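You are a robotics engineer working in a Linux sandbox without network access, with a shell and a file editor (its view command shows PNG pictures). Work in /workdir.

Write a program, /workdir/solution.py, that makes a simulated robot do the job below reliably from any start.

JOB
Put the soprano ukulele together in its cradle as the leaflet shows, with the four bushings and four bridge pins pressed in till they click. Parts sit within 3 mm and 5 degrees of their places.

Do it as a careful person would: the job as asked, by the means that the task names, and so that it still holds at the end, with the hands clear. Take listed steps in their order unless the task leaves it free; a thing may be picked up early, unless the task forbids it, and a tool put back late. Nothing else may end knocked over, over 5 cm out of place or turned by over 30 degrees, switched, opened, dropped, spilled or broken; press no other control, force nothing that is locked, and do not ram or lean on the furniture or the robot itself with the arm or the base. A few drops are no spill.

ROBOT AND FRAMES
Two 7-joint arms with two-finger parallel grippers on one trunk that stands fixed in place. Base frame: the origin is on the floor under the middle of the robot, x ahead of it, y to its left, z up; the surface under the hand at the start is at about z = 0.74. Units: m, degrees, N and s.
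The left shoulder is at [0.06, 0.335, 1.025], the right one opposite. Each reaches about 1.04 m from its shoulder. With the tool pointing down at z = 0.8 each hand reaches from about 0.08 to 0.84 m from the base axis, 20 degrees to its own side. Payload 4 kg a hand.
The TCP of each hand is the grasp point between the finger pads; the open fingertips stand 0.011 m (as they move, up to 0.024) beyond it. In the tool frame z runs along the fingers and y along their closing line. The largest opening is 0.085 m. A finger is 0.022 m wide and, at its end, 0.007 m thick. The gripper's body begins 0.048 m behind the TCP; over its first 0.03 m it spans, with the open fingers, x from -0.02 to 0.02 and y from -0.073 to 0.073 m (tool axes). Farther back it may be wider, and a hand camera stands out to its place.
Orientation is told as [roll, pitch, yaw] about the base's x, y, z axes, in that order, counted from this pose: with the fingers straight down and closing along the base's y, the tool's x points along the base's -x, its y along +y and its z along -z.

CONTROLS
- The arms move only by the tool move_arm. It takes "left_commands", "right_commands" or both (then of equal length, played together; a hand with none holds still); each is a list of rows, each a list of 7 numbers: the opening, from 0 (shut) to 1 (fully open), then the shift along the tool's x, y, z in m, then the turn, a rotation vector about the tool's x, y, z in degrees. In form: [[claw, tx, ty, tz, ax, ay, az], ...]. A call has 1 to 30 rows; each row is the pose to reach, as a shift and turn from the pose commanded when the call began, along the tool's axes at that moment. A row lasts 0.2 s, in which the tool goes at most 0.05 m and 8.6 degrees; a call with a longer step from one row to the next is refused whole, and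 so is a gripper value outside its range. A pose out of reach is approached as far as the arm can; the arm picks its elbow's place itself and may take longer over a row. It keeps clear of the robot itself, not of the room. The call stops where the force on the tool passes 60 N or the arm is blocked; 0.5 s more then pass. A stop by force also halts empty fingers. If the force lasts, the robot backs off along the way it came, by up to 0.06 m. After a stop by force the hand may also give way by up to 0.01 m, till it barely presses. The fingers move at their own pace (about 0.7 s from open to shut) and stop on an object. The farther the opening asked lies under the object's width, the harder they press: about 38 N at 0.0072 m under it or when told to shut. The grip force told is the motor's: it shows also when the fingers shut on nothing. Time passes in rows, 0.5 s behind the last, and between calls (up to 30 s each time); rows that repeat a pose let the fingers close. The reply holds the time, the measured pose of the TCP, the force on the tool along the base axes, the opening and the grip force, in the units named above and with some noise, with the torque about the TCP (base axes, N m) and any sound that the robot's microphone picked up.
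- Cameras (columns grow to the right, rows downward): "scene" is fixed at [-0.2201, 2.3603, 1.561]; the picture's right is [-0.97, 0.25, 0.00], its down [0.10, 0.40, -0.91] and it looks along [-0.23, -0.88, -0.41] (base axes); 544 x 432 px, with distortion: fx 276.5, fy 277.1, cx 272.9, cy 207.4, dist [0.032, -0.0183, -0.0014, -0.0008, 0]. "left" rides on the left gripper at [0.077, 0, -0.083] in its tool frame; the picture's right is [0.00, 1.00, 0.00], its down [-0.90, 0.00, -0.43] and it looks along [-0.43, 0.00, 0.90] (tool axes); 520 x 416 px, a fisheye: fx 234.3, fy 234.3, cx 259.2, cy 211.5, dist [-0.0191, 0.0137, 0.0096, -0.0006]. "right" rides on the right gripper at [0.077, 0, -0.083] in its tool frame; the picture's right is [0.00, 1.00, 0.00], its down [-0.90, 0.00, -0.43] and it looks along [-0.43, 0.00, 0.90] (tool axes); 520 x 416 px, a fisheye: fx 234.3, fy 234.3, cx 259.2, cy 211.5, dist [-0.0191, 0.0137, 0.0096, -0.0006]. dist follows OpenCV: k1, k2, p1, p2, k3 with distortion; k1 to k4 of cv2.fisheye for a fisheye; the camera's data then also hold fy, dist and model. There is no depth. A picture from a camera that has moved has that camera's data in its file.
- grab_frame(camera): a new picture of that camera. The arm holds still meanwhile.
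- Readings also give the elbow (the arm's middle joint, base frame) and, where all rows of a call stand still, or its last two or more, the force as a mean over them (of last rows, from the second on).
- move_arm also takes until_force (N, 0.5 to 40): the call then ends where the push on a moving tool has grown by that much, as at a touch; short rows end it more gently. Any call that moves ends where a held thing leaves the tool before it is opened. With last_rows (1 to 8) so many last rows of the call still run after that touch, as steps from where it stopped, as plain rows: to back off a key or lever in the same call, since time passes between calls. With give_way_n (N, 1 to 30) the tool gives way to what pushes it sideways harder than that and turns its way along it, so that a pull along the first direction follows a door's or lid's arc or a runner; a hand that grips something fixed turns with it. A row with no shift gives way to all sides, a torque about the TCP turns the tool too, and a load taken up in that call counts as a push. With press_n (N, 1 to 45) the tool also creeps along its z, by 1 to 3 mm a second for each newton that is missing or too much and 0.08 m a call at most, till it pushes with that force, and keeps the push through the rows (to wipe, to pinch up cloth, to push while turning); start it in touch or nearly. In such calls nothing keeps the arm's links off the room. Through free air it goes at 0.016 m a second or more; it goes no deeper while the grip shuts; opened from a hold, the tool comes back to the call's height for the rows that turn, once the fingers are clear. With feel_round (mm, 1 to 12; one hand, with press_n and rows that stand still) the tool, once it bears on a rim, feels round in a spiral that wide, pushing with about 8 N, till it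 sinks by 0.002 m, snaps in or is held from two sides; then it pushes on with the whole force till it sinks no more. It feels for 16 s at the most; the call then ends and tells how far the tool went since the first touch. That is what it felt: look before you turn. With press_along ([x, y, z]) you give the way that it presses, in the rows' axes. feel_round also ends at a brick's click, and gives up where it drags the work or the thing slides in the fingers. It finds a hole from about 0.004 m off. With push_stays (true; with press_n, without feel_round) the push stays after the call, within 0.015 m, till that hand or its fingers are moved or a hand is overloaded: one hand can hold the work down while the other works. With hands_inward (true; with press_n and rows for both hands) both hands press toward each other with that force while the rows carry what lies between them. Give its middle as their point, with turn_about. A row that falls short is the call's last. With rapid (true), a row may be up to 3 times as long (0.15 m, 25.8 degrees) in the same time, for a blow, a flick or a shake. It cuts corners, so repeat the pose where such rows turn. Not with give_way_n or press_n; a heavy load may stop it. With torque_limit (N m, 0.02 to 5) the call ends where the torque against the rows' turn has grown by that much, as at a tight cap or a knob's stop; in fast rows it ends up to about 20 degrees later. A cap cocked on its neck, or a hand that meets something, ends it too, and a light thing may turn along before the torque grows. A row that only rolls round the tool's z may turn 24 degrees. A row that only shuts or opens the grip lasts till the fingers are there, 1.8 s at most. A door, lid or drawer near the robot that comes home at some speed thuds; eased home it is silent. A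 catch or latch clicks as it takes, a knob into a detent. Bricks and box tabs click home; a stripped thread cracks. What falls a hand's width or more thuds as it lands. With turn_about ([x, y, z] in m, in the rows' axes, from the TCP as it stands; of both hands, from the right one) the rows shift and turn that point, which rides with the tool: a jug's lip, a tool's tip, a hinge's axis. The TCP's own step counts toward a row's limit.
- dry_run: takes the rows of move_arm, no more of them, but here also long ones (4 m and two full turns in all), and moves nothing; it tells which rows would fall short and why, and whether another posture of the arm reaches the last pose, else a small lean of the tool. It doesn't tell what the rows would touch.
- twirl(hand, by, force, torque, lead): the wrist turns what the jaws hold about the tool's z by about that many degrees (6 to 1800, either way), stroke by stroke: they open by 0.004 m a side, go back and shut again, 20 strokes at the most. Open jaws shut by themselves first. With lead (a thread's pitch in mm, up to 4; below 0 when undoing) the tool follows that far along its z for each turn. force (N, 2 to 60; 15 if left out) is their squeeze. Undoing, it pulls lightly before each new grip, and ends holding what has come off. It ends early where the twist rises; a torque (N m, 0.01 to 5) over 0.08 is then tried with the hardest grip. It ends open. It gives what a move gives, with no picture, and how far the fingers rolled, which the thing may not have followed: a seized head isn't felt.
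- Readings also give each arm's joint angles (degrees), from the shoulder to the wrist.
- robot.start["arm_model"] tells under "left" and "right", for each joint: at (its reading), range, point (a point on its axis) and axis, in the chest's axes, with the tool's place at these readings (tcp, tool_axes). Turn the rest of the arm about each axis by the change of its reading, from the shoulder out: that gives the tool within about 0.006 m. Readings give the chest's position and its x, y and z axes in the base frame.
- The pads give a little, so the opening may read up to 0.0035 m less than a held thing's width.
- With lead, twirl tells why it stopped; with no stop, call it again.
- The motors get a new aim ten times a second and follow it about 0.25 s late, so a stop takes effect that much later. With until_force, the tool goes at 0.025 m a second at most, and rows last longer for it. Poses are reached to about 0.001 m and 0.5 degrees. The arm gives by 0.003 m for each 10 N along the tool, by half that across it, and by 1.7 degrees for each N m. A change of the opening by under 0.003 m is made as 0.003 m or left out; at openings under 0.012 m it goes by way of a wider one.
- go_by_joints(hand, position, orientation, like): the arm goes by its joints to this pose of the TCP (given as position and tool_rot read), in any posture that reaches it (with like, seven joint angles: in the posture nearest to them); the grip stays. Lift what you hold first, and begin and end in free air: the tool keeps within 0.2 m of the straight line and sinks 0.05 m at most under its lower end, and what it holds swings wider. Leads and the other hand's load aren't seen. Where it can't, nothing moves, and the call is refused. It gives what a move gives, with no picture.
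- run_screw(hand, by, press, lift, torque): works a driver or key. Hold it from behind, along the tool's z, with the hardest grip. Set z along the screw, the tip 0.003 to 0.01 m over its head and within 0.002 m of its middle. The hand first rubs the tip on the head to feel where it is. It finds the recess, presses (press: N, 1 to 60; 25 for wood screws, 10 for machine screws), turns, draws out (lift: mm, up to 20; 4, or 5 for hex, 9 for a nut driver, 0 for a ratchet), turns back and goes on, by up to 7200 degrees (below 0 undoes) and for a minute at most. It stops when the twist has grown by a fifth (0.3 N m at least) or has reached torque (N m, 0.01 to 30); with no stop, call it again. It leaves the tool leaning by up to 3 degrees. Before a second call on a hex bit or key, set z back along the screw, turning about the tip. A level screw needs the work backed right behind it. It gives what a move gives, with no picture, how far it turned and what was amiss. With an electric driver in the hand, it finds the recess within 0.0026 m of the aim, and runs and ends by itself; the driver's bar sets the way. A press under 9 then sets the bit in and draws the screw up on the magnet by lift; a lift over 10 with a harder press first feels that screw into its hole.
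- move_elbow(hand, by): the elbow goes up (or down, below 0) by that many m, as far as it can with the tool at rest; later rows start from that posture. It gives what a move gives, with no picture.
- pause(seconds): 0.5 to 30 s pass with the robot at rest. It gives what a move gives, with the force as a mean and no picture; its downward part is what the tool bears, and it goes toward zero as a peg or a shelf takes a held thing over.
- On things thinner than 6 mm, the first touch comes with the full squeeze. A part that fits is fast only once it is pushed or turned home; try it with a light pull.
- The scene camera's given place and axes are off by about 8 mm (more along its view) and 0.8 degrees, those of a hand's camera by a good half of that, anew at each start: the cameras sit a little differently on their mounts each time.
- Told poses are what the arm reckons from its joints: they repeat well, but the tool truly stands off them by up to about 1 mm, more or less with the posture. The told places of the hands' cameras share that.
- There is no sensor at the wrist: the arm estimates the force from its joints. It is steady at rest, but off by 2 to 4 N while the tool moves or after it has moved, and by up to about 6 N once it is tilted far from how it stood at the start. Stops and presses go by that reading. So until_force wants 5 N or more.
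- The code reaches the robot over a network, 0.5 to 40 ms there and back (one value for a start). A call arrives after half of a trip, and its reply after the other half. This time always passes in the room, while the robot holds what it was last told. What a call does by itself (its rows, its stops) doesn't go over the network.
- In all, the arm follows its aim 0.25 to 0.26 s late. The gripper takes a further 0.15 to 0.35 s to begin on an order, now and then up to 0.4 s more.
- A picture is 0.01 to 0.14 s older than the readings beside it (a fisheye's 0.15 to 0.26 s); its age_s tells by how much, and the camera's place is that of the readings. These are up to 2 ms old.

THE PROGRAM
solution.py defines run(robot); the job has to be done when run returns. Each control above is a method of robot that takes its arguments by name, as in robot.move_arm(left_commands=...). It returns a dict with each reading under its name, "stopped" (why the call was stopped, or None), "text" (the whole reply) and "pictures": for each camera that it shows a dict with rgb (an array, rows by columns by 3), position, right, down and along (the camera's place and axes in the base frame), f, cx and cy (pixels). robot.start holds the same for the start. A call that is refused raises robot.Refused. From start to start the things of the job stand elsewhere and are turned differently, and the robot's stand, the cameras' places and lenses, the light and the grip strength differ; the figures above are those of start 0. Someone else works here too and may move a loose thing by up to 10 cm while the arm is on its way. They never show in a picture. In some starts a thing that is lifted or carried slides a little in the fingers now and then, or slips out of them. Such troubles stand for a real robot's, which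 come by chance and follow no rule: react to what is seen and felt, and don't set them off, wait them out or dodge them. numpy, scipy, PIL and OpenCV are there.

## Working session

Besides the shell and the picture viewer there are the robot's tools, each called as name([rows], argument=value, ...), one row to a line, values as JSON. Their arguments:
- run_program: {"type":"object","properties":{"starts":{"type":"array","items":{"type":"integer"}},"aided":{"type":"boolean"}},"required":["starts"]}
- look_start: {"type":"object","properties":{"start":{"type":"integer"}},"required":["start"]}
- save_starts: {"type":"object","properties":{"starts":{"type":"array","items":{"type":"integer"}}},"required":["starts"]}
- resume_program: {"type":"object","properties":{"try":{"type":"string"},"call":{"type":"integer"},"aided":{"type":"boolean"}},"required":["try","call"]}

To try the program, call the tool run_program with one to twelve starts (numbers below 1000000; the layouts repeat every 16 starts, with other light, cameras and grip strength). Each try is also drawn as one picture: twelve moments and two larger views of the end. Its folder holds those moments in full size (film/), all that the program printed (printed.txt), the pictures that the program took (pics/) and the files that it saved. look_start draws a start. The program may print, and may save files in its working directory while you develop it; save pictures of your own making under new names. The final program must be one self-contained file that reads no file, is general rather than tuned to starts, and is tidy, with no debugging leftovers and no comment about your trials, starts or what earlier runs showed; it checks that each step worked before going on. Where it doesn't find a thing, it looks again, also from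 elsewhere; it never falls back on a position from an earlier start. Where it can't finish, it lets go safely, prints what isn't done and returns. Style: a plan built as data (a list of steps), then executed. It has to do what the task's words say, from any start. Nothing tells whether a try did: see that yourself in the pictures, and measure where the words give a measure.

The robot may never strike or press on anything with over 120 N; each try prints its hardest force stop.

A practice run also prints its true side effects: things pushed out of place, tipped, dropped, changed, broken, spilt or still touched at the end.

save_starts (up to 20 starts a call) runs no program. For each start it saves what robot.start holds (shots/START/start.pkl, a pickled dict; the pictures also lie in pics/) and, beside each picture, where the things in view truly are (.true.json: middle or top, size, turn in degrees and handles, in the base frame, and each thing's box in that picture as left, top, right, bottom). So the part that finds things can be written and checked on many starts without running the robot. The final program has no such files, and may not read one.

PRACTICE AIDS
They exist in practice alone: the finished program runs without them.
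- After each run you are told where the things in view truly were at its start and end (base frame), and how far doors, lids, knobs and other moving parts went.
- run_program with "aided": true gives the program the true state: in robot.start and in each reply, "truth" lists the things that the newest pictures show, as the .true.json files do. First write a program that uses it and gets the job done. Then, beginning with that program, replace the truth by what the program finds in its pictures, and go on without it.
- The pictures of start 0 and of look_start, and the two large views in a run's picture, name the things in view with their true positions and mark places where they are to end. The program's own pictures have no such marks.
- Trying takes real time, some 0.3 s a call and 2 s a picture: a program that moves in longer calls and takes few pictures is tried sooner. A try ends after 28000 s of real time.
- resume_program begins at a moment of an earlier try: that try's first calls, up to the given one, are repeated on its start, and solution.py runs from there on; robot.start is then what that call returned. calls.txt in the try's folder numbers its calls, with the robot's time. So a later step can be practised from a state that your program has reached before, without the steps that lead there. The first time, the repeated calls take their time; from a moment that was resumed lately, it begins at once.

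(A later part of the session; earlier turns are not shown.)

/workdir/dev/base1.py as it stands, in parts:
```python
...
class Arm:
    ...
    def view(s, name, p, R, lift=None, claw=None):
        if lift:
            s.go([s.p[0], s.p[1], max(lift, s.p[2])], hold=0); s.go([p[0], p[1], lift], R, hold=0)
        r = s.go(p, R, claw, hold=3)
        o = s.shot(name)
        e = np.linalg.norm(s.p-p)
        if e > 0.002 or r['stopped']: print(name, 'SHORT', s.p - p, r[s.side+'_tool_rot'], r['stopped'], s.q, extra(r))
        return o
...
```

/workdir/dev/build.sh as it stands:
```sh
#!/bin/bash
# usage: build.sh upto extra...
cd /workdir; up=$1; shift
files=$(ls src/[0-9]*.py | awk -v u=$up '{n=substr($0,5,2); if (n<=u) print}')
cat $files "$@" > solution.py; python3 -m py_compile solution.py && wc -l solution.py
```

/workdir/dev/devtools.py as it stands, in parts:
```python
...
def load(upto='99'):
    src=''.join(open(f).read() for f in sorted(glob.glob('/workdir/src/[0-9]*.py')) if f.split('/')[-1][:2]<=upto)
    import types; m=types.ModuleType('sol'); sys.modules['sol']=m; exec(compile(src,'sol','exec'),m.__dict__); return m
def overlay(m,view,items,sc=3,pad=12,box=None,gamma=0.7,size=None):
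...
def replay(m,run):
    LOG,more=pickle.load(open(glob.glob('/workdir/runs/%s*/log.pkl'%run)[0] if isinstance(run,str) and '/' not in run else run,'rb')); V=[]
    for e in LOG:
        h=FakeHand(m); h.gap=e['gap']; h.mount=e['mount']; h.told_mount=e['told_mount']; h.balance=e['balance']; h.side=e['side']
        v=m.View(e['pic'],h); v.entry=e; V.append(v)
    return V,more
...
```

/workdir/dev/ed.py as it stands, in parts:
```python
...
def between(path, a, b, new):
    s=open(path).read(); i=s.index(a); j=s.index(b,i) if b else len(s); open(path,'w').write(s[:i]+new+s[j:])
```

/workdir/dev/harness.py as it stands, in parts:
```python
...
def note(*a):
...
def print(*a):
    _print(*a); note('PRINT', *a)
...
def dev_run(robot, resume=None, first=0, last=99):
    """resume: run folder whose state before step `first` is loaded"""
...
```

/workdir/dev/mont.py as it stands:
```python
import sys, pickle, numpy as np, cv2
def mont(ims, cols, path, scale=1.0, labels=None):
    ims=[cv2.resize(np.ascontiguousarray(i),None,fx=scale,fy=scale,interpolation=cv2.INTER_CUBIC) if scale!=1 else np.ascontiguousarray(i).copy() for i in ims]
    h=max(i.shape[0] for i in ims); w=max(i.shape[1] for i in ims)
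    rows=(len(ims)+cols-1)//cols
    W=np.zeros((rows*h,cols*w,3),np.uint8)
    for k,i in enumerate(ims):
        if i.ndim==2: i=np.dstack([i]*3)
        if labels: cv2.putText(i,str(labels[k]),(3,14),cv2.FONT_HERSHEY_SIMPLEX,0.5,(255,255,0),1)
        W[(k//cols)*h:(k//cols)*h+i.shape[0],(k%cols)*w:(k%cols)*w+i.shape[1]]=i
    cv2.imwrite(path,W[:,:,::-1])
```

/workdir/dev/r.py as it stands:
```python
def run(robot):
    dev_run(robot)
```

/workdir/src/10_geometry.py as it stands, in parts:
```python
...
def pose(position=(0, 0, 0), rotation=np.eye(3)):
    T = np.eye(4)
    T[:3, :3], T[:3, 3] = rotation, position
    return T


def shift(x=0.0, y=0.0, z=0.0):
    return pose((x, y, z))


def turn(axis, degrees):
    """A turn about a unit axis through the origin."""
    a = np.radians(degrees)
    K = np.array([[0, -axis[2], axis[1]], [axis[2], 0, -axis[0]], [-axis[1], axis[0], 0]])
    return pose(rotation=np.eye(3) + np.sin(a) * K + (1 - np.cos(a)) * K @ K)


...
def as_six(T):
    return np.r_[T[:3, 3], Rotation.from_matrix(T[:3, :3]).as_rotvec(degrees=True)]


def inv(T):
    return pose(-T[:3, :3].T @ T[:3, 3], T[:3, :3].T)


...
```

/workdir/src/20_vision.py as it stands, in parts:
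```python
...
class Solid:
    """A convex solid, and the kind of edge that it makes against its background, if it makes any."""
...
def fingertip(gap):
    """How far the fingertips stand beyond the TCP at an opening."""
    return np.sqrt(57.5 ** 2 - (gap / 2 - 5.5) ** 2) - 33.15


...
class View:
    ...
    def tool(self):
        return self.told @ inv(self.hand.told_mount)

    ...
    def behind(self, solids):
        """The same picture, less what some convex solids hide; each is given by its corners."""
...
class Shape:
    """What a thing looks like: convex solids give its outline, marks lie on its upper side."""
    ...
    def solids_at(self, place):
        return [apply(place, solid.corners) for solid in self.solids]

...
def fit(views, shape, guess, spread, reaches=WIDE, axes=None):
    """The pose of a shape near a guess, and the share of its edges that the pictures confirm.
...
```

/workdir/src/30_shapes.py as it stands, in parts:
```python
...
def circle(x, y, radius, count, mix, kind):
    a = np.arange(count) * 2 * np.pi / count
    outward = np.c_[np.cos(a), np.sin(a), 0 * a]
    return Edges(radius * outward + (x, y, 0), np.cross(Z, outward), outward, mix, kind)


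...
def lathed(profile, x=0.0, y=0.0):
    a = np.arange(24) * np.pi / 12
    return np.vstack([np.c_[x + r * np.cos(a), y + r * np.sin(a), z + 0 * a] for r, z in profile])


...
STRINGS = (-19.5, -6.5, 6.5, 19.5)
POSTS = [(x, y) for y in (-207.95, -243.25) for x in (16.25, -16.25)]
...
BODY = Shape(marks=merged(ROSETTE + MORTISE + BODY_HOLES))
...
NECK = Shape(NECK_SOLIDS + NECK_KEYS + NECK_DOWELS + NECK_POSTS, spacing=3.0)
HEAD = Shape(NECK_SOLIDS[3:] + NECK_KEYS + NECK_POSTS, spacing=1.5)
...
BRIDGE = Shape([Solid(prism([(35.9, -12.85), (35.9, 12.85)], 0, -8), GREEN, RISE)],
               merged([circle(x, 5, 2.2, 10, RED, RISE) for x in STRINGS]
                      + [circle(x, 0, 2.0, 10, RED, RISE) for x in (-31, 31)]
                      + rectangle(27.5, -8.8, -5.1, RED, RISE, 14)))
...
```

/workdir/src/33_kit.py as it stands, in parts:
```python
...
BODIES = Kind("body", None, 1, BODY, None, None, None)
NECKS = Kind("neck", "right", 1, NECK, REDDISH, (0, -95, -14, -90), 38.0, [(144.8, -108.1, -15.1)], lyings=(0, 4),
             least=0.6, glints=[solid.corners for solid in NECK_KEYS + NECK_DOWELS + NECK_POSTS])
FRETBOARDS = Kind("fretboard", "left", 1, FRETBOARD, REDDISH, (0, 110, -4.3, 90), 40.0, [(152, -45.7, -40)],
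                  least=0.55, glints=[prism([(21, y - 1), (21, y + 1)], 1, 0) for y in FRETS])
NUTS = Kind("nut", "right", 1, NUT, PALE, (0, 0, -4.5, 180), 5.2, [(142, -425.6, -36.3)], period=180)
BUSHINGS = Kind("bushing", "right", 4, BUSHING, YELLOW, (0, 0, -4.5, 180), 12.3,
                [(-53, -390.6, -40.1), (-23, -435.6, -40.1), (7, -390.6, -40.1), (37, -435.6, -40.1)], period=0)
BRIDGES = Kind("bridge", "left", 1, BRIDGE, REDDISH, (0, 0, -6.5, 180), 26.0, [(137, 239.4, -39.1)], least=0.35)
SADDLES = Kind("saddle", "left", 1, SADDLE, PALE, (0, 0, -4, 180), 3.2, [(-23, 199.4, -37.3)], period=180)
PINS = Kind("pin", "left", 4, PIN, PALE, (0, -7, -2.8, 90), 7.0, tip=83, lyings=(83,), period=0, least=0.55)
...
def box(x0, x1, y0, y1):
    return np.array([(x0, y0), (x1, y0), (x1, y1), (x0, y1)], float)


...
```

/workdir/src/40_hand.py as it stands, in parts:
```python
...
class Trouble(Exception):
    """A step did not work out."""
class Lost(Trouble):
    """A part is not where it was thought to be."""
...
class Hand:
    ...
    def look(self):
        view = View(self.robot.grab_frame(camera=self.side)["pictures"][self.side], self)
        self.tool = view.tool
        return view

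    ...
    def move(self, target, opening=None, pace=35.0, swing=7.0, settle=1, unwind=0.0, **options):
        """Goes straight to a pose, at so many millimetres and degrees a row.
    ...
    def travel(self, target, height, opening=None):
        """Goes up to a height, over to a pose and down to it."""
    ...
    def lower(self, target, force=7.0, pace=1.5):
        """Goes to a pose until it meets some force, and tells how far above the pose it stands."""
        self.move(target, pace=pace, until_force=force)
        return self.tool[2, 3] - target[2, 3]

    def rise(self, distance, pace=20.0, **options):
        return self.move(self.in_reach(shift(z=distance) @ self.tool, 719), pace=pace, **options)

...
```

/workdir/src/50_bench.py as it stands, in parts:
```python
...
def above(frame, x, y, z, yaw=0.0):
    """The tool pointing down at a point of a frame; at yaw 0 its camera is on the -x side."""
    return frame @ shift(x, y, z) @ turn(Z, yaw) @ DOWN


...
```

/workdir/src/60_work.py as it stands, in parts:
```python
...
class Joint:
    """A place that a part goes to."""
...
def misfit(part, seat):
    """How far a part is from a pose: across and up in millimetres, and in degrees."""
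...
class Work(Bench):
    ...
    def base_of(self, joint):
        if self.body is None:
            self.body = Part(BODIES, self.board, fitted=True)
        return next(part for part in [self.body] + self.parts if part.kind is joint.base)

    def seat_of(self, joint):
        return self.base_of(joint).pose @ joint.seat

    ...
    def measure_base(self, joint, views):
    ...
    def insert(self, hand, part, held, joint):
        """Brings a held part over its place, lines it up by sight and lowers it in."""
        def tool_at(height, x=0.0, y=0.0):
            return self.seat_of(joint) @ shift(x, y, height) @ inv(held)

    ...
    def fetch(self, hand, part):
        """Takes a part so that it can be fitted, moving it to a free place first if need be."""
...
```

```bash
cd /workdir; cut -c1-220 runs/020*/notes.txt | head -60; cat > dev/show.py <<'E'
import sys; sys.path.insert(0,'dev')
from devtools import *
m=load(); V,more=replay(m,sys.argv[1]); ims=[]; K={k.name:k for k in m.KINDS+[m.BODIES]}
size=int(sys.argv[3]) if len(sys.argv)>3 else 520; only=sys.argv[4] if len(sys.argv)>4 else None
for n in map(int,sys.argv[2].split(',')):
    v=V[n]; items=[(K[name].shape,T) for tag,name,T,G in v.entry.get('fits',[]) if only in (None,tag,name)]
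    ims.append(overlay(m,v,items,size=size,pad=25,box=None if items else (0,0,519,415)))
mont(ims,min(len(ims),1600//size),'v/a.png',labels=sys.argv[2].split(','))
E
```

```text
   0    0.0 ==== step 0 find the body real 0
   0    0.0 ==== step 1 tune the left camera real 3
  14   23.0 ==== step 2 look over the left half of the bench real 12
  27   41.2 ==== step 3 tune the right camera real 18
  42   63.6 ==== step 4 look over the right half of the bench real 27
  55   82.3 ==== step 5 find the parts real 34
  55   82.3 [('neck', [145.0, -108.0, -15.0]), ('fretboard', [153.0, -46.0, -40.0]), ('bridge', [137.0, 239.0, -40.0]), ('nut', [142.0, -426.0, -37.0]), ('saddle', [-23.0, 199.0, -38.0]), ('bushing', [-52.0, -391.0, -41.
  55   82.3 ==== step 6 make way for the neck real 39
  55   82.3 ==== step 7 fit the neck real 39
  58   91.5 examine neck [-0.29 -0.02  0.97  0.28  0.04 -0.1 ] [0.97] #16
  61   93.9 examine neck [-0.04 -0.74  0.04  0.07 -0.01  0.01] [0.97 0.96] #17
  64   98.4 grip 38.00 0.21
  69  103.3 hold neck [-0.08 -0.12  0.57  0.2   0.12 -0.77] [0.89] #18
  72  106.4 hold neck [-0.1  -0.    0.22  0.2   0.35  0.05] [0.9] #19
  72  106.4 base body [ 0.36 -0.26  0.34  0.    0.   -0.02] [1. 1.] #19
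  74  113.6 lowered 5.73 [ 4.2 -0.1  1.5] [ 1.07  0.06 -5.64 -0.39 -0.18 -0.19]
  76  116.7 hold neck [ 0.4  -0.12  0.4   0.15  2.53  0.6 ] [0.91] #20
  76  116.7 base body [ 0.22 -0.31  0.74 -0.    0.   -0.03] [1.   0.43] #20
  78  123.8 lowered 5.00 [ 0.6 -0.1  0.5] [ 0.59 -0.06 -4.96 -0.08  0.06 -0.03]
  80  126.9 hold neck [ 0.53 -0.09  0.44  0.24  2.59  0.37] [0.94] #21
  80  126.9 base body [ 0.04 -0.04  0.12  0.   -0.    0.03] [1. 1.] #21
  82  134.1 lowered 4.68 [ 1.6  1.2 -0.5] [ 0.12  1.39 -4.67  0.    0.05 -0.16]
  84  137.2 hold neck [ 0.51 -0.04  0.44  0.28  2.66  0.06] [0.96] #22
  84  137.2 base body [-0.08  0.04 -0.3   0.01 -0.01  0.  ] [1.   0.81] #22
  86  144.1 lowered 7.20 [ 1.8  2.4 -0.3] [ 0.62 -0.28 -7.19 -0.03 -0.4   0.25]
  88  147.1 hold neck [ 0.17 -0.05  0.26  0.24  0.83  0.2 ] [0.97] #23
  88  147.1 base body [-0.05  0.03 -0.18  0.01 -0.01 -0.01] [1.   0.19] #23
  90  154.2 lowered 4.53 [ 0.3 -0.1  2.2] [ 0.09  0.2  -4.53 -0.07  0.32 -0.06]
  92  157.3 hold neck [ 0.32 -0.03  0.24  0.27  2.2  -0.02] [0.96] #24
  92  157.3 base body [-0.03  0.05 -0.1   0.01 -0.01 -0.01] [1. 0.] #24
  94  164.8 lowered 4.20 [ 2.1 -0.3 -2.6] [-0.59  0.63 -4.17 -0.1  -0.49  0.04]
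  95  165.9 Traceback (most recent call last):
  File "solution.py", line 1534, in dev_run
    action(work, *arguments)
    ~~~~~~^^^^^^^^^^^^^^^^^^
  File "solution.py", line 1408, in assemble
    self.insert(hand, part, held, joint)
    ~~~~~~~~~~~^^^^^^^^^^^^^^^^^^^^^^^^^
  File "solution.py", line 1346, in insert
    raise Trouble("it does not go in")
<run_path>.Trouble: it does not go in
```

```bash
cd /workdir; python3 - <<'E'
import sys; sys.path.insert(0,'dev'); from ed import *
w='src/60_work.py'
between(w,'    entry: float ','    clicks: bool','''    entry: float            # how high over its seat the part meets its guides
    guided: float           # under this height its guides have surely taken it
    release: float = -2.0   # how far down the fingers take it
    push_at: float = 0.0    # the y on the part at which it is pressed home
''')
between(w,'            deepest = joint.release or -2','                part.pose = hand.tool @ held','''            for goal in (joint.guided + 4, joint.release) if kind is NECKS else (joint.release,):
                high = hand.lower(tool_at(goal, x, y)) + goal
            note("lowered", high, hand.force, as_six(inv(tool_at(0)) @ hand.tool))
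            if high < joint.guided:
''')
between(w,'    def press(','    def fetch(','''    def over_seat(self, joint, z, yaw=None):
        """The tool pointing down at a height over the spot at which a part is pressed."""
        frame = self.base_of(joint).pose @ pose(joint.seat[:3, 3])
        return above(frame, 0, joint.push_at, z, joint.kind.grip[3] if yaw is None else yaw)

    def press(self, hand, joint, force):
        """Presses on a part with the fingertips, which straddle a tuner's post; tells whether it clicked."""
        kind, clicks = joint.kind, hand.clicks
        opening = 7 if kind is BUSHINGS else 0
        touch = self.over_seat(joint, (3.7 if kind is PINS else 0) + fingertip(opening))
        hand.travel(shift(z=20) @ touch, hand.tool[2, 3], opening)
        high = hand.lower(shift(z=-3) @ touch, 6, pace=2) - 3
        note("touch", high, hand.force)
        for push in (0.7 * force, force) if joint.clicks else (force,):
            high = hand.lower(shift(z=-20) @ touch, push, pace=1) - 20
            note("pushed", high, hand.force, hand.clicks - clicks)
            hand.move(shift(z=max(high, 0) + 3) @ touch)
            if hand.clicks > clicks:
                break
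        hand.rise(18)
        return hand.clicks > clicks

    def inspect(self, hand, joint):
        """Looks at a part in its place from two sides; returns its misfit."""
        kind, part, views = joint.kind, joint.part, []
        for back in (0, 60):
            spot = self.over_seat(joint, 45) @ shift(x=-back)
            hand.travel(spot, spot[2, 3], 70)
            views.append(hand.look())
        self.measure_base(joint, [view.behind(kind.shape.solids_at(part.pose)) for view in views])
        seen = fit(views, kind.shape, self.seat_of(joint), [1.5, 1.5, 3, 2, 2, 2 if kind.period else 0])
        note("inspect", kind.name, seen, self.seat_of(joint))
        if seen.score < 0.6 * kind.least:
            raise Lost("it does not show in its place")
        part.pose = seen.pose
        return misfit(part, self.seat_of(joint))

    def drive_home(self, hand, joint):
        """Checks a part that was let go in its place, and presses it home if need be."""
        for force in (36, 44) if joint.clicks else (14, 25, None):
            across, up, angle = self.inspect(hand, joint)
            note("misfit", across, up, angle)
            if not joint.clicks and across < 2 and abs(up) < 1.2 and angle < 2.5:
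                return
            if force is None or across > 3.5 or angle > 15:
                break
            if self.press(hand, joint, force) and joint.clicks:
                return
        raise Trouble("it is not home")

''')
between(w,'                if joint.clicks and not self.press','                part.fitted = True','''                self.drive_home(hand, joint)
''')
between('src/90_run.py','    joints = [','    return [','''    joints = [
        Joint("the neck", NECKS, BODIES, BODY, shift(0, -73.2, 0), entry=39, guided=12, push_at=-12),
        Joint("the fretboard", FRETBOARDS, NECKS, NECK, shift(0, -171.6, 5), entry=5.6, guided=2.5, push_at=112),
        Joint("the nut", NUTS, NECKS, HEAD, shift(0, -175.05, 7.4), entry=8.6, guided=2),
        *[Joint(f"bushing {n}", BUSHINGS, NECKS, HEAD, shift(x, y, 3.5), entry=15, guided=8, release=1.8, clicks=True)
          for n, (x, y) in enumerate(POSTS, 1)],
        Joint("the bridge", BRIDGES, BODIES, BODY, shift(0, 107, 8), entry=6, guided=2.5),
        Joint("the saddle", SADDLES, BRIDGES, BRIDGE, shift(0, -6.95, 4.5), entry=5.5, guided=2.5),
        *[Joint(f"pin {n}", PINS, BRIDGES, BRIDGE, shift(x, 5, 4.9) @ turn(Z, 20), entry=16.3, guided=11, release=8.5,
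                clicks=True) for n, x in enumerate(STRINGS[::-1], 1)],
    ]
''')
E
cat > dev/go.sh <<'E'
#!/bin/bash
# usage: go.sh [run first [last [DEV]]]
cd /workdir
if [ -z "$1" ]; then printf 'def run(robot):\n    dev_run(robot)\n' > dev/r.py
else printf 'def run(robot):\n    DEV.update(%s)\n    dev_run(robot, "%s", %d, %d)\n' "${4:-dict()}" "$(basename runs/$1*)" $2 ${3:-99} > dev/r.py
python3 -c "import pickle,glob;print(glob.glob('runs/$1*')[0][5:], 'call', pickle.load(open(glob.glob('runs/$1*/state_%02d.pkl'%$2)[0],'rb'))['call'])"; fi
dev/build.sh 90 dev/harness.py dev/r.py
E
chmod +x dev/go.sh; dev/go.sh 020 7
```

```text
020_start14 call 55
1553 solution.py
```

resume_program(try="020_start14", call=55, aided=true)

```text
start 14: the program ran to its end; ended at 489 s after 327 calls; force stops 0; side effects: kit saddle is still touched; picture: runs/021_start14/film.png
truly, at the start (base frame, m): ukulele neck middle [0.778, -0.125, 0.779], turned -90.0 degrees; fretboard middle [0.785, 0.171, 0.765], turned -90.0 degrees; bone nut middle [0.775, -0.315, 0.766], turned -90.0 degrees; bridge middle [0.77, 0.35, 0.765], turned -90.0 degrees; bone saddle middle [0.61, 0.31, 0.766], turned -90.0 degrees; bridge pin middle [0.541, 0.429, 0.743], turned -96.0 degrees; bridge pin middle [0.526, 0.309, 0.743], turned 159.0 degrees; tuner bushing middle [0.58, -0.28, 0.764], turned -90.0 degrees; tuner bushing middle [0.61, -0.325, 0.764], turned -90.0 degrees; tuner bushing middle [0.64, -0.28, 0.764], turned -90.0 degrees; tuner bushing middle [0.67, -0.325, 0.764], turned -90.0 degrees; soprano ukulele body middle [0.633, 0.155, 0.784], turned -90.0 degrees; ukulele workboard middle [0.685, 0.02, 0.767], turned -90.0 degrees
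truly, at the end (base frame, m): ukulele neck middle [0.634, -0.092, 0.794], turned -90.0 degrees; fretboard middle [0.634, -0.03, 0.81], turned -89.0 degrees; bone nut middle [0.634, -0.138, 0.81], turned -90.0 degrees; bridge middle [0.632, 0.216, 0.812], turned -90.0 degrees; bone saddle middle [0.63, 0.209, 0.839], turned -90.0 degrees; bridge pin middle [0.541, 0.429, 0.743], turned -96.0 degrees; bridge pin middle [0.627, 0.448, 0.743], turned 142.0 degrees; bridge pin middle [0.696, 0.426, 0.743], turned 153.0 degrees; tuner bushing middle [0.65, -0.171, 0.808], turned -90.0 degrees; tuner bushing middle [0.618, -0.172, 0.808], turned -90.0 degrees; tuner bushing middle [0.651, -0.206, 0.808], turned -89.0 degrees; tuner bushing middle [0.619, -0.207, 0.808], turned -97.0 degrees; soprano ukulele body middle [0.633, 0.154, 0.784], turned -90.0 degrees; ukulele workboard middle [0.685, 0.02, 0.767], turned -90.0 degrees; ukulele leaflet middle [0.958, 0.097, 0.873], turned -91.0 degrees; teal t-shirt middle [0.658, -0.63, 0.772], its own corners (two of the hem, then the upper outer ends) [[0.579, -0.635, 0.741], [0.651, -0.626, 0.741], [0.708, -0.729, 0.741], [0.603, -0.554, 0.741]], the middle of its top edge [0.742, -0.653, 0.745], 20% lying open
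Traceback (most recent call last):
  File "solution.py", line 1543, in dev_run
    action(work, *arguments)
    ~~~~~~^^^^^^^^^^^^^^^^^^
  File "solution.py", line 1420, in assemble
    self.insert(hand, part, held, joint)
    ~~~~~~~~~~~^^^^^^^^^^^^^^^^^^^^^^^^^
  File "solution.py", line 1348, in insert
    raise Trouble("it does not go in")
<run_path>.Trouble: it does not go in
```

```bash
cd /workdir; cut -c1-200 runs/021*/notes.txt | head -120
```

```text
  56   83.3 ==== step 7 fit the neck real 0
  59   88.2 examine neck [-0.07 -2.26  0.47  0.13  0.01 -0.07] [0.97] #0
  62   91.3 examine neck [-0.02  1.51  0.21  0.11  0.01 -0.  ] [0.96 0.93] #1
  65   96.9 grip 38.00 -0.56
  70  101.6 hold neck [-0.42 -0.12  0.47  0.2   0.22 -0.85] [0.88] #2
  73  104.5 hold neck [-0.07  0.01  0.1   0.19  0.25  0.04] [0.92] #3
  73  104.5 base body [ 0.41 -0.09  0.22  0.    0.    0.  ] [1. 1.] #3
  76  111.8 lowered 9.67 [0.6 0.8 1.4] [ 1.22  0.41 -9.6   0.02 -0.38  0.13]
  84  120.4 base body [-0.85  1.08  0.3   0.01 -0.01 -0.13] [1.   0.17] #5
  84  120.4 inspect neck [ 0.36 -0.99  1.5   0.94  0.28 -0.05] [0.84 0.95] #5
  84  120.4 misfit 0.77 -0.61 0.99
  84  120.4 ==== step 8 fit the fretboard real 17
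  90  132.0 examine fretboard [-0.45  0.48 -0.47  0.08 -0.07 -0.16] [0.83] #6
  93  134.6 examine fretboard [-0.02  0.01 -0.22 -0.05 -0.06  0.01] [0.83 0.84] #7
  96  139.4 grip 40.00 -0.40
 101  145.4 hold fretboard [ 0.1   0.06 -0.12 -0.97 -0.14 -0.12] [0.73] #8
 104  148.3 hold fretboard [-0.01 -0.   -0.01 -0.9  -0.03 -0.04] [0.79] #9
 104  148.3 base neck [ 1.    0.4  -0.51 -0.    0.01  0.26] [0.88 0.19] #9
 106  151.7 lowered -0.66 [-1.8  1.8  3.7] [ 0.21 -0.44  0.69  0.12 -0.01 -0.21]
 115  159.7 base neck [-0.44 -0.8  -0.1   0.   -0.   -0.18] [0.73 0.8 ] #11
 115  159.7 inspect fretboard [ 0.57  0.6   0.24 -0.73 -0.47  0.06] [0.62 0.66] #11
 115  159.7 misfit 0.74 -1.10 0.87
 115  159.7 ==== step 9 fit the nut real 35
 121  172.2 examine nut [ 0.18  0.32  0.23 -0.    0.01  0.05] [1.] #12
 124  174.5 examine nut [ 0.09  0.07  1.11 -0.   -0.02 -0.26] [1.   0.93] #13
 127  178.3 grip 5.30 0.48
 132  184.3 hold nut [-0.23 -0.21 -0.01 -0.02  0.34 -0.39] [0.5] #14
 135  187.1 hold nut [-0.15  0.17 -0.02  0.    0.8   0.13] [0.64] #15
 135  187.1 base neck [-0.48  0.41  2.34 -0.04 -0.01 -0.3 ] [0.95 0.86] #15
 137  190.3 lowered 4.05 [0.6 1.8 0.3] [ 0.37  0.21 -4.05 -0.03  0.13  0.09]
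 139  192.1 hold nut [ 0.08  0.02 -0.01 -0.   -0.28  0.01] [0.51] #16
 139  192.1 base neck [-0.    0.16  0.34 -0.02 -0.02 -0.02] [0.97 0.87] #16
 141  195.6 lowered -0.29 [2.4 0.8 2.6] [ 0.3  -0.14  0.29 -0.01  0.03  0.08]
 150  203.9 base neck [ 0.35  0.1  -0.23 -0.03 -0.01 -0.03] [0.86 0.97] #18
 150  203.9 inspect nut [ 0.12  0.23  0.39 -0.03 -2.64  0.14] [0.67 1.  ] #18
 150  203.9 misfit 0.44 0.39 2.65
 153  209.9 touch -1.10 [1.2 0.  3. ]
 154  212.7 pushed -1.10 [ 0.4 -0.5  0.9] 0
 162  219.5 base neck [ 0.28  0.87  0.19 -0.02 -0.01 -0.  ] [0.86 0.96] #20
 162  219.5 inspect nut [-0.94  0.59 -0.05 -0.13 -1.48 -0.11] [0.8 1. ] #20
 162  219.5 misfit 0.99 -0.04 1.49
 162  219.5 ==== step 10 fit bushing 1 real 64
 165  222.8 examine bushing [-0.64 -0.   -0.08 -0.01 -0.05 -0.95] [0.95] #21
 168  225.2 examine bushing [-0.    0.09  0.09 -0.   -0.04 -0.9 ] [0.9  0.79] #22
 171  229.3 grip 12.50 -0.65
 176  234.1 hold bushing [-0.26  0.22  0.11  0.03 -1.38 -0.03] [0.54] #23
 179  237.2 hold bushing [ 0.08 -0.06 -0.02  0.01 -1.15 -0.01] [0.55] #24
 179  237.2 base neck [-0.02 -0.67 -0.28 -0.03 -0.    0.03] [0.99 0.88] #24
 181  240.4 lowered 14.55 [2.4 1.5 0.7] [  1.     0.14 -14.53  -0.08   0.31   0.05]
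 183  241.9 hold bushing [-0.12 -0.01 -0.02  0.03 -0.82 -0.02] [0.54] #25
 183  241.9 base neck [-0.   -0.04  0.01 -0.03  0.    0.01] [1.   0.88] #25
 185  244.8 lowered 14.67 [2.2 2.5 2.2] [  1.13  -0.17 -14.63   0.09  -0.21  -0.36]
 187  246.3 hold bushing [-0.01 -0.01 -0.01  0.01 -0.41 -0.01] [0.56] #26
 187  246.3 base neck [-0.01 -0.05 -0.15 -0.01  0.01  0.04] [1.   0.84] #26
 189  249.1 lowered 15.04 [-0.8  1.2  0.2] [  2.03  -0.32 -14.94   0.09  -0.21   0.17]
 191  250.7 hold bushing [ 0.    0.01  0.01  0.01 -0.76 -0.03] [0.52] #27
 191  250.7 base neck [ 0.01 -0.04 -0.02 -0.01  0.01 -0.01] [1.   0.85] #27
 193  254.6 lowered 2.07 [2.7 1.  0.1] [-0.89 -0.16 -2.14 -0.29  0.04  0.11]
 201  262.1 base neck [ 0.28  0.07 -0.42 -0.05  0.01  0.13] [0.87 0.99] #29
 201  262.1 inspect bushing [-0.76  0.56  2.67 -1.   -0.68  0.  ] [0.54 0.91] #29
 201  262.1 misfit 0.88 2.67 1.21
 204  268.0 touch 1.38 [3.1 0.7 0.4]
 205  272.6    > heard: snap
 205  272.6 pushed 0.28 [ 0.5 -1.4 -1. ] 1
 207  274.5 ==== step 11 fit bushing 2 real 90
 211  278.9 examine bushing [-0.03  0.26  0.02  0.01 -0.05 -1.84] [0.97] #30
 214  281.2 examine bushing [-0.07  0.07 -0.65  0.02 -0.04 -1.39] [0.96 0.84] #31
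 217  285.2 grip 12.50 -0.29
 222  290.3 hold bushing [-0.33  0.11  0.    0.03 -1.19 -0.03] [0.37] #32
 225  293.2 hold bushing [-0.04 -0.    0.05  0.01 -0.52 -0.02] [0.6] #33
 225  293.2 base neck [ 0.36 -0.39  0.45  0.   -0.01  0.32] [0.98 0.74] #33
 227  297.1 lowered 1.40 [-0.3 -0.2  1.7] [-0.35 -0.18 -1.4   0.03  0.22 -0.05]
 235  304.6 base neck [ 0.55 -0.13 -0.16 -0.02 -0.04  0.01] [0.84 0.96] #35
 235  304.6 inspect bushing [-0.08  0.55  1.81 -0.08 -0.99  0.01] [0.53 0.86] #35
 235  304.6 misfit 0.55 1.81 0.99
 238  309.9 touch 1.16 [ 2.7 -1.5  0.7]
 239  314.2    > heard: snap
 239  314.2 pushed 0.06 [0.9 2.  0. ] 1
 241  316.0 ==== step 12 fit bushing 3 real 108
 245  319.8 examine bushing [ 0.51  0.34  0.01  0.   -0.05 -0.9 ] [0.92] #36
 248  322.1 examine bushing [ 0.02 -0.08  0.23  0.03 -0.05  0.99] [0.94 0.78] #37
 251  326.4 grip 12.50 0.15
 256  331.4 hold bushing [-0.06  0.12  0.12  0.02 -1.51 -0.03] [0.52] #38
 259  334.3 hold bushing [ 0.08 -0.02  0.01  0.   -1.23 -0.01] [0.57] #39
 259  334.3 base neck [-0.91 -1.13 -0.01 -0.02  0.   -0.27] [0.98 0.8 ] #39
 261  338.4 lowered 1.94 [3.3 0.  0. ] [ 0.1  -0.43 -1.94  0.03 -0.21  0.2 ]
 269  346.4 base neck [ 0.51  0.35 -0.11 -0.   -0.01  0.09] [0.87 0.95] #41
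 269  346.4 inspect bushing [-0.75  0.51  2.31 -1.33 -0.64  0.  ] [0.68 0.82] #41
 269  346.4 misfit 0.83 2.31 1.47
 272  352.1 touch 1.63 [ 2.  -0.1  1. ]
 273  356.8    > heard: snap
 273  356.8 pushed 0.53 [ 0.7 -1.6  0.4] 1
 275  358.6 ==== step 13 fit bushing 4 real 127
 279  362.4 examine bushing [ 0.18  0.32 -0.02  0.   -0.05 -0.98] [0.94] #42
 282  364.6 examine bushing [ 0.05  0.08  0.59 -0.02 -0.03  0.12] [0.91 0.79] #43
 285  368.7 grip 12.50 -0.81
 290  373.8 hold bushing [-0.12  0.09  0.04  0.02 -0.54 -0.03] [0.37] #44
 293  376.6 hold bushing [-0.04 -0.06  0.04 -0.01 -0.24 -0.03] [0.61] #45
 293  376.6 base neck [ 0.33 -0.49  0.39 -0.03 -0.01  0.1 ] [1.  0.7] #45
 295  380.6 lowered 1.92 [ 1.5  0.3 -0.1] [ 0.27  0.06 -1.92 -0.03  0.09 -0.11]
 303  388.0 base neck [ 0.17 -0.06 -0.2  -0.02 -0.01  0.05] [0.69 0.99] #47
 303  388.0 inspect bushing [-0.13  0.19  2.28  0.92 -0.75  0.01] [0.6  0.79] #47
 303  388.0 misfit 0.26 2.28 1.18
 306  393.8 touch 1.33 [2.  0.2 2.1]
 307  398.0 pushed 1.23 [ 0.2 -0.9  4.8] 0
 309  404.2    > heard: snap
 309  404.2 pushed -0.47 [-7.7 -3.  30.7] 1
 311  406.0 ==== step 14 fit the bridge real 149
 317  419.8 examine bridge [-0.18  0.22  0.35  0.04 -0.1   0.15] [0.76] #48
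 320  422.2 examine bridge [ 0.03 -0.02 -0.31  0.01  0.05 -0.09] [0.75 0.76] #49
 323  426.4 grip 26.00 0.58
 328  432.2 hold bridge [ 0.1  -0.02 -0.22  0.07  0.31  0.19] [0.85] #50
 331  435.1 hold bridge [ 0.07  0.01 -0.14  0.02  0.16  0.03] [0.78] #51
 331  435.1 base body [ 0.55 -2.42 -0.49 -0.01 -0.02  0.2 ] [1.   0.85] #51
 333  438.4 lowered -0.04 [0.  0.5 5.3] [ 0.08 -0.11  0.04 -0.3   0.27  0.15]
 342  446.5 base body [-0.24 -0.06 -0.25 -0.01  0.01 -0.01] [0.87 1.  ] #53
 342  446.5 inspect bridge [ 0.49 -0.28  0.46 -0.31 -1.06 -0.04] [0.8  0.78] #53
 342  446.5 misfit 0.63 0.46 1.10
 342  446.5 ==== step 15 fit the saddle real 166
 345  449.8 examine saddle [ 0.39 -0.27 -0.01 -0.   -0.   -0.18] [1.] #54
```

```bash
cd /workdir; cut -c1-200 runs/021*/notes.txt | tail -n +121 | head -26; python3 dev/show.py 021 15,22,24,27,29,58 520
```

```text
 348  452.1 examine saddle [-0.    0.1   0.13  0.   -0.05 -0.32] [0.9  0.93] #55
 351  456.1 grip 3.20 0.34
 356  461.2 hold saddle [-0.95  2.08 -0.01  0.09  0.59  1.7 ] [0.35] #56
 359  464.0 hold saddle [ 1.92 -2.    0.03 -0.08 -2.19 -0.86] [0.57] #57
 359  464.0 base bridge [ 0.03  0.   -0.03  0.    0.   -0.04] [0.75 0.78] #57
 361  467.1 lowered 5.36 [1.4 1.3 2.6] [ 0.44  0.51 -5.34 -0.37 -0.35 -0.21]
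 363  468.6 hold saddle [ 1.65  0.02 -0.04  0.01 -5.2  -0.45] [0.64] #58
 363  468.6 base bridge [ 0.03 -0.02  0.07  0.    0.   -0.  ] [0.75 0.61] #58
 365  471.3 lowered 7.97 [0.2 1.5 2.8] [ 0.69  0.18 -7.95  0.41  0.15 -0.14]
 367  472.6 hold saddle [-0.03  0.15 -0.02  0.02 -0.39 -0.29] [0.61] #59
 367  472.6 base bridge [ 0.02 -0.01  0.12  0.   -0.   -0.  ] [0.76 0.58] #59
 369  475.9 lowered 3.47 [0.7 1.6 2.2] [ 1.29  0.   -3.34 -0.13 -0.14 -0.03]
 371  477.4 hold saddle [ 0.04 -0.22 -0.03 -0.02 -0.25  0.37] [0.85] #60
 371  477.4 base bridge [-0.11 -0.05  0.02 -0.   -0.02 -0.1 ] [0.74 0.42] #60
 373  480.0 lowered 8.24 [1.6 1.  1.6] [ 0.4  -0.44 -8.27 -0.13  0.09  0.24]
 375  481.3 hold saddle [-0.1   0.09 -0.04  0.02  0.23 -0.35] [0.97] #61
 375  481.3 base bridge [ 0.02 -0.01 -0.04 -0.   -0.02 -0.06] [0.76 0.38] #61
 377  483.8 lowered 8.08 [0.4 0.  3.1] [ 0.82 -1.06 -8.04  0.38  0.2  -0.07]
 379  485.1 hold saddle [ 0.02 -0.12 -0.04 -0.02 -0.68  0.34] [0.96] #62
 379  485.1 base bridge [-0.02  0.04  0.12  0.   -0.03  0.13] [0.76 0.43] #62
 381  488.1 lowered 6.84 [-0.1  0.6  0.6] [ 1.52  1.34 -6.68 -0.1  -0.2   0.01]
 382  489.0 Traceback (most recent call last):
  File "solution.py", line 1543, in dev_run
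    action(work, *arguments)
    ~~~~~~^^^^^^^^^^^^^^^^^^
  File "solution.py", line 1420, in assemble
```

View /workdir/v/a.png

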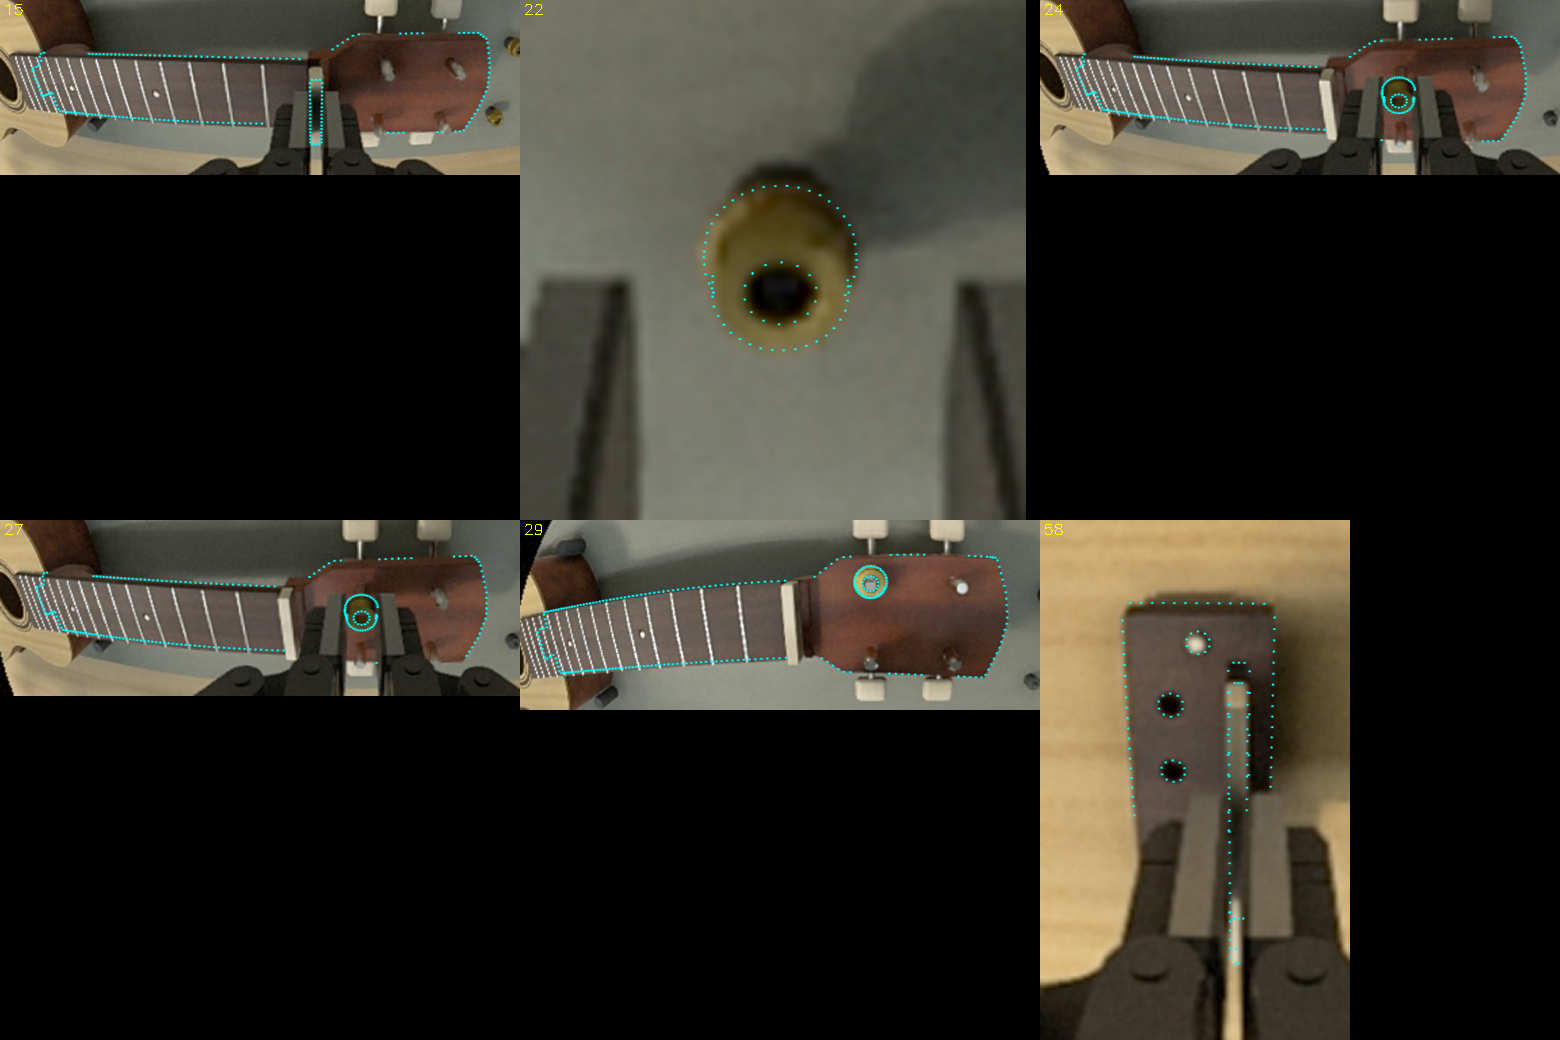

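```bash
cd /workdir; cat > dev/crop.py <<'E'
import sys; sys.path.insert(0,'dev')
from devtools import *
m=load(); V,more=replay(m,sys.argv[1]); box=eval(sys.argv[3]); ns=list(map(int,sys.argv[2].split(','))); cols=int(sys.argv[4]) if len(sys.argv)>4 else len(ns)
sc=min(1600/cols/(box[2]-box[0]),900/(box[3]-box[1]))
mont([overlay(m,V[n],[],sc=sc,box=box) for n in ns],cols,'v/a.png',labels=ns)
E
python3 dev/crop.py 021 14,15,56,57,58,61,23,24 "(235,165,285,345)"
```

```text
(no output)
```

View /workdir/v/a.png

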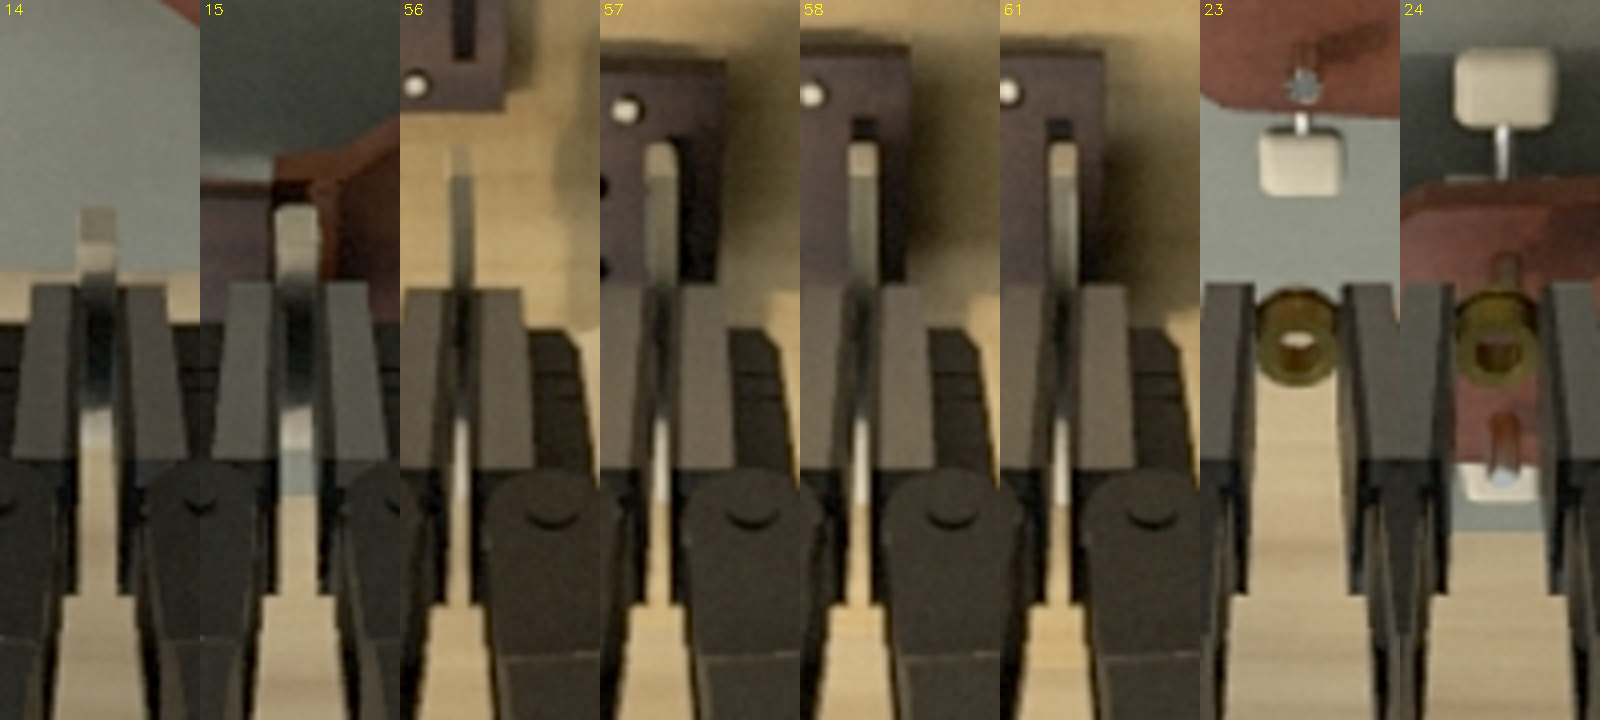

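```bash
cd /workdir; cat > dev/t.py <<'E'
import sys; sys.path.insert(0,'dev')
from devtools import *
m=load(); V,more=replay(m,'021')
def last(n,name): return [T for tag,nm,T,G in V[n].entry['fits'] if nm==name][-1]
res={k:[] for k in range(4)}
for a,b in ((14,15),(17,18),(19,20),(23,24),(28,29),(32,33),(34,35),(38,39),(40,41),(44,45),(46,47)):
    f=m.fit([V[a],V[b]],m.HEAD,last(b,'neck'),[2,2,2,.5,.5,1]); o=[]
    for k,(x,y) in enumerate(m.POSTS):
        sh=m.Shape(marks=[m.circle(0,0,2.45,12,m.WOOD,m.RISE)]); G=f.pose@m.shift(x,y,11.6)
        g=m.fit([V[a],V[b]],sh,G,[1,1,1,0,0,0],m.NEAR); d=(m.inv(G)@g.pose)[:3,3]; o.append(str(d)+str(g.scores))
        if g.scores.min()>0.45: res[k].append(d)
    print(a,m.as_six(m.inv(more['body'])@f.pose),*o)
for k in res: print(k,len(res[k]),np.median(res[k],0),np.std(res[k],0))
for a,b,nm in ((0,1,'neck'),(4,5,'neck')):
    f=m.fit([V[a],V[b]],m.NECK,last(b,'neck'),[2,2,2,.5,.5,1])
    for s in m.NECK_DOWELS:
        g=m.fit([V[a],V[b]],m.Shape([s],spacing=1),f.pose,[1,1,.3,0,0,0],m.NEAR); print('dowel',(m.inv(f.pose)@g.pose)[:3,3],g.scores)
B=last(51,'body')
for x in (-31,31):
    sh=m.Shape([m.Solid(m.lathed([(1.8,0),(1.8,4.6),(1.1,5.6)],x,107),m.BONE,m.FALL)],spacing=1)
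    g=m.fit([V[50]],sh,B,[1,1,.3,0,0,0],m.NEAR); print('body dowel',(m.inv(B)@g.pose)[:3,3],g.scores)
E
python3 dev/t.py; python3 dev/crop.py 021 8,9,50,51 "(60,20,460,330)" 2
```

```text
14 [  0.36 -72.91   1.75   0.43   0.03  -0.33] [-0.22 -0.04 -0.26][0.62 0.35] [-0.02 -0.05 -0.32][0.44 0.13] [-0.35  0.15 -0.51][0.72 0.59] [-0.07  0.25 -0.28][0.72 0.12]
17 [  0.8  -72.7    0.57   0.15   0.08  -0.36] [-0.48  0.21 -0.5 ][0.5  0.56] [-0.33 -0.16  0.12][0.24 0.75] [-0.34  0.37 -0.14][0.54 0.73] [-0.25  0.43  0.01][0.12 0.65]
19 [  1.22 -71.95   2.57   0.55  -0.01  -0.4 ] [-0.25  0.33 -0.27][0.49 0.56] [-0.07  0.34 -0.21][0.34 0.62] [-0.31  0.42 -0.59][0.36 0.65] [-0.01  0.41 -0.5 ][0.19 0.61]
23 [  0.9  -72.67   1.28   0.34   0.11  -0.33] [-0.3   0.1  -0.04][0.56 0.  ] [-0.07 -0.02  0.33][0.75 0.32] [-0.48  0.56 -0.02][0.5 0.5] [-0.39  0.72 -0.18][0.37 0.1 ]
28 [  0.23 -72.67  -0.14   0.1    0.37  -0.07] [-0.06  0.28  0.7 ][0.44 0.39] [-0.13  0.25  0.41][0.19 0.52] [-0.61  0.36 -0.28][0.51 0.44] [-0.33  0.38 -0.34][0.27 0.53]
32 [  0.14 -73.2    3.18   0.76  -0.09   0.07] [-0.15  0.71  0.08][0.35 0.22] [-0.04 -0.14 -0.04][0.44 0.  ] [-0.1   0.69  0.05][0.75 0.5 ] [-0.32  0.66 -0.2 ][0.38 0.34]
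34 [  0.36 -73.14   1.19   0.32  -0.4    0.14] [ 0.16 -0.09  0.72][0.21 0.41] [-0.31  0.14 -0.29][0.43 0.31] [-0.02  0.75  0.11][0.38 0.75] [ 0.15  0.64 -0.33][0.44 0.38]
38 [  0.96 -74.33   1.94   0.52   0.3   -0.19] [-0.15  0.15  0.68][0.38 0.44] [-0.66  0.01  0.17][0.44 0.12] [-0.28  0.66  0.07][0.56 0.  ] [-0.34  0.4   0.48][0.58 0.25]
40 [  1.15 -74.04   2.25   0.64   0.14  -0.13] [-0.33  0.8   0.16][0.49 0.44] [-0.75  0.02 -0.08][0.26 0.38] [0.06 0.7  0.38][0.31 0.27] [-0.31  0.28  0.1 ][0.23 0.41]
44 [  0.65 -74.33   0.55   0.04  -0.05   0.08] [-0.02  0.14  0.37][0.62 0.38] [-0.45  0.15  0.33][0.38 0.37] [ 0.28  0.07 -0.2 ][0.45 0.12] [-0.02 -0.22 -0.05][0.44 0.  ]
46 [  0.6  -74.46   1.02   0.27  -0.14   0.12] [0.15 0.29 0.41][0.38 0.58] [-0.44  0.19 -0.2 ][0.44 0.44] [0.2  0.3  0.17][0.11 0.47] [-0.39  0.09  0.21][0.46 0.31]
0 2 [-0.36  0.27 -0.39] [0.11 0.06 0.12]
1 0 nan nan
2 4 [-0.35  0.46 -0.08] [0.14 0.2  0.21]
3 0 nan nan
dowel [-0.23 -0.16 -0.07] [0.96 0.5 ]
dowel [-0.22  0.21  0.01] [0.69 1.  ]
dowel [-0.27  0.01 -0.02] [0.38 0.69]
dowel [-0.13  0.11 -0.04] [0.37 1.  ]
body dowel [ 1.02  1.03 -0.03] [0.08]
body dowel [-0.31  0.12 -0.01] [0.38]
numpy/_core/fromnumeric.py:3860: RuntimeWarning: Mean of empty slice.
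  return _methods._mean(a, axis=axis, dtype=dtype,
numpy/_core/_methods.py:144: RuntimeWarning: invalid value encountered in scalar divide
  ret = ret.dtype.type(ret / rcount)
numpy/_core/_methods.py:222: RuntimeWarning: Degrees of freedom <= 0 for slice
  ret = _var(a, axis=axis, dtype=dtype, out=out, ddof=ddof,
numpy/_core/_methods.py:180: RuntimeWarning: invalid value encountered in divide
  arrmean = um.true_divide(arrmean, div, out=arrmean,
numpy/_core/_methods.py:214: RuntimeWarning: invalid value encountered in scalar divide
  ret = ret.dtype.type(ret / rcount)
```

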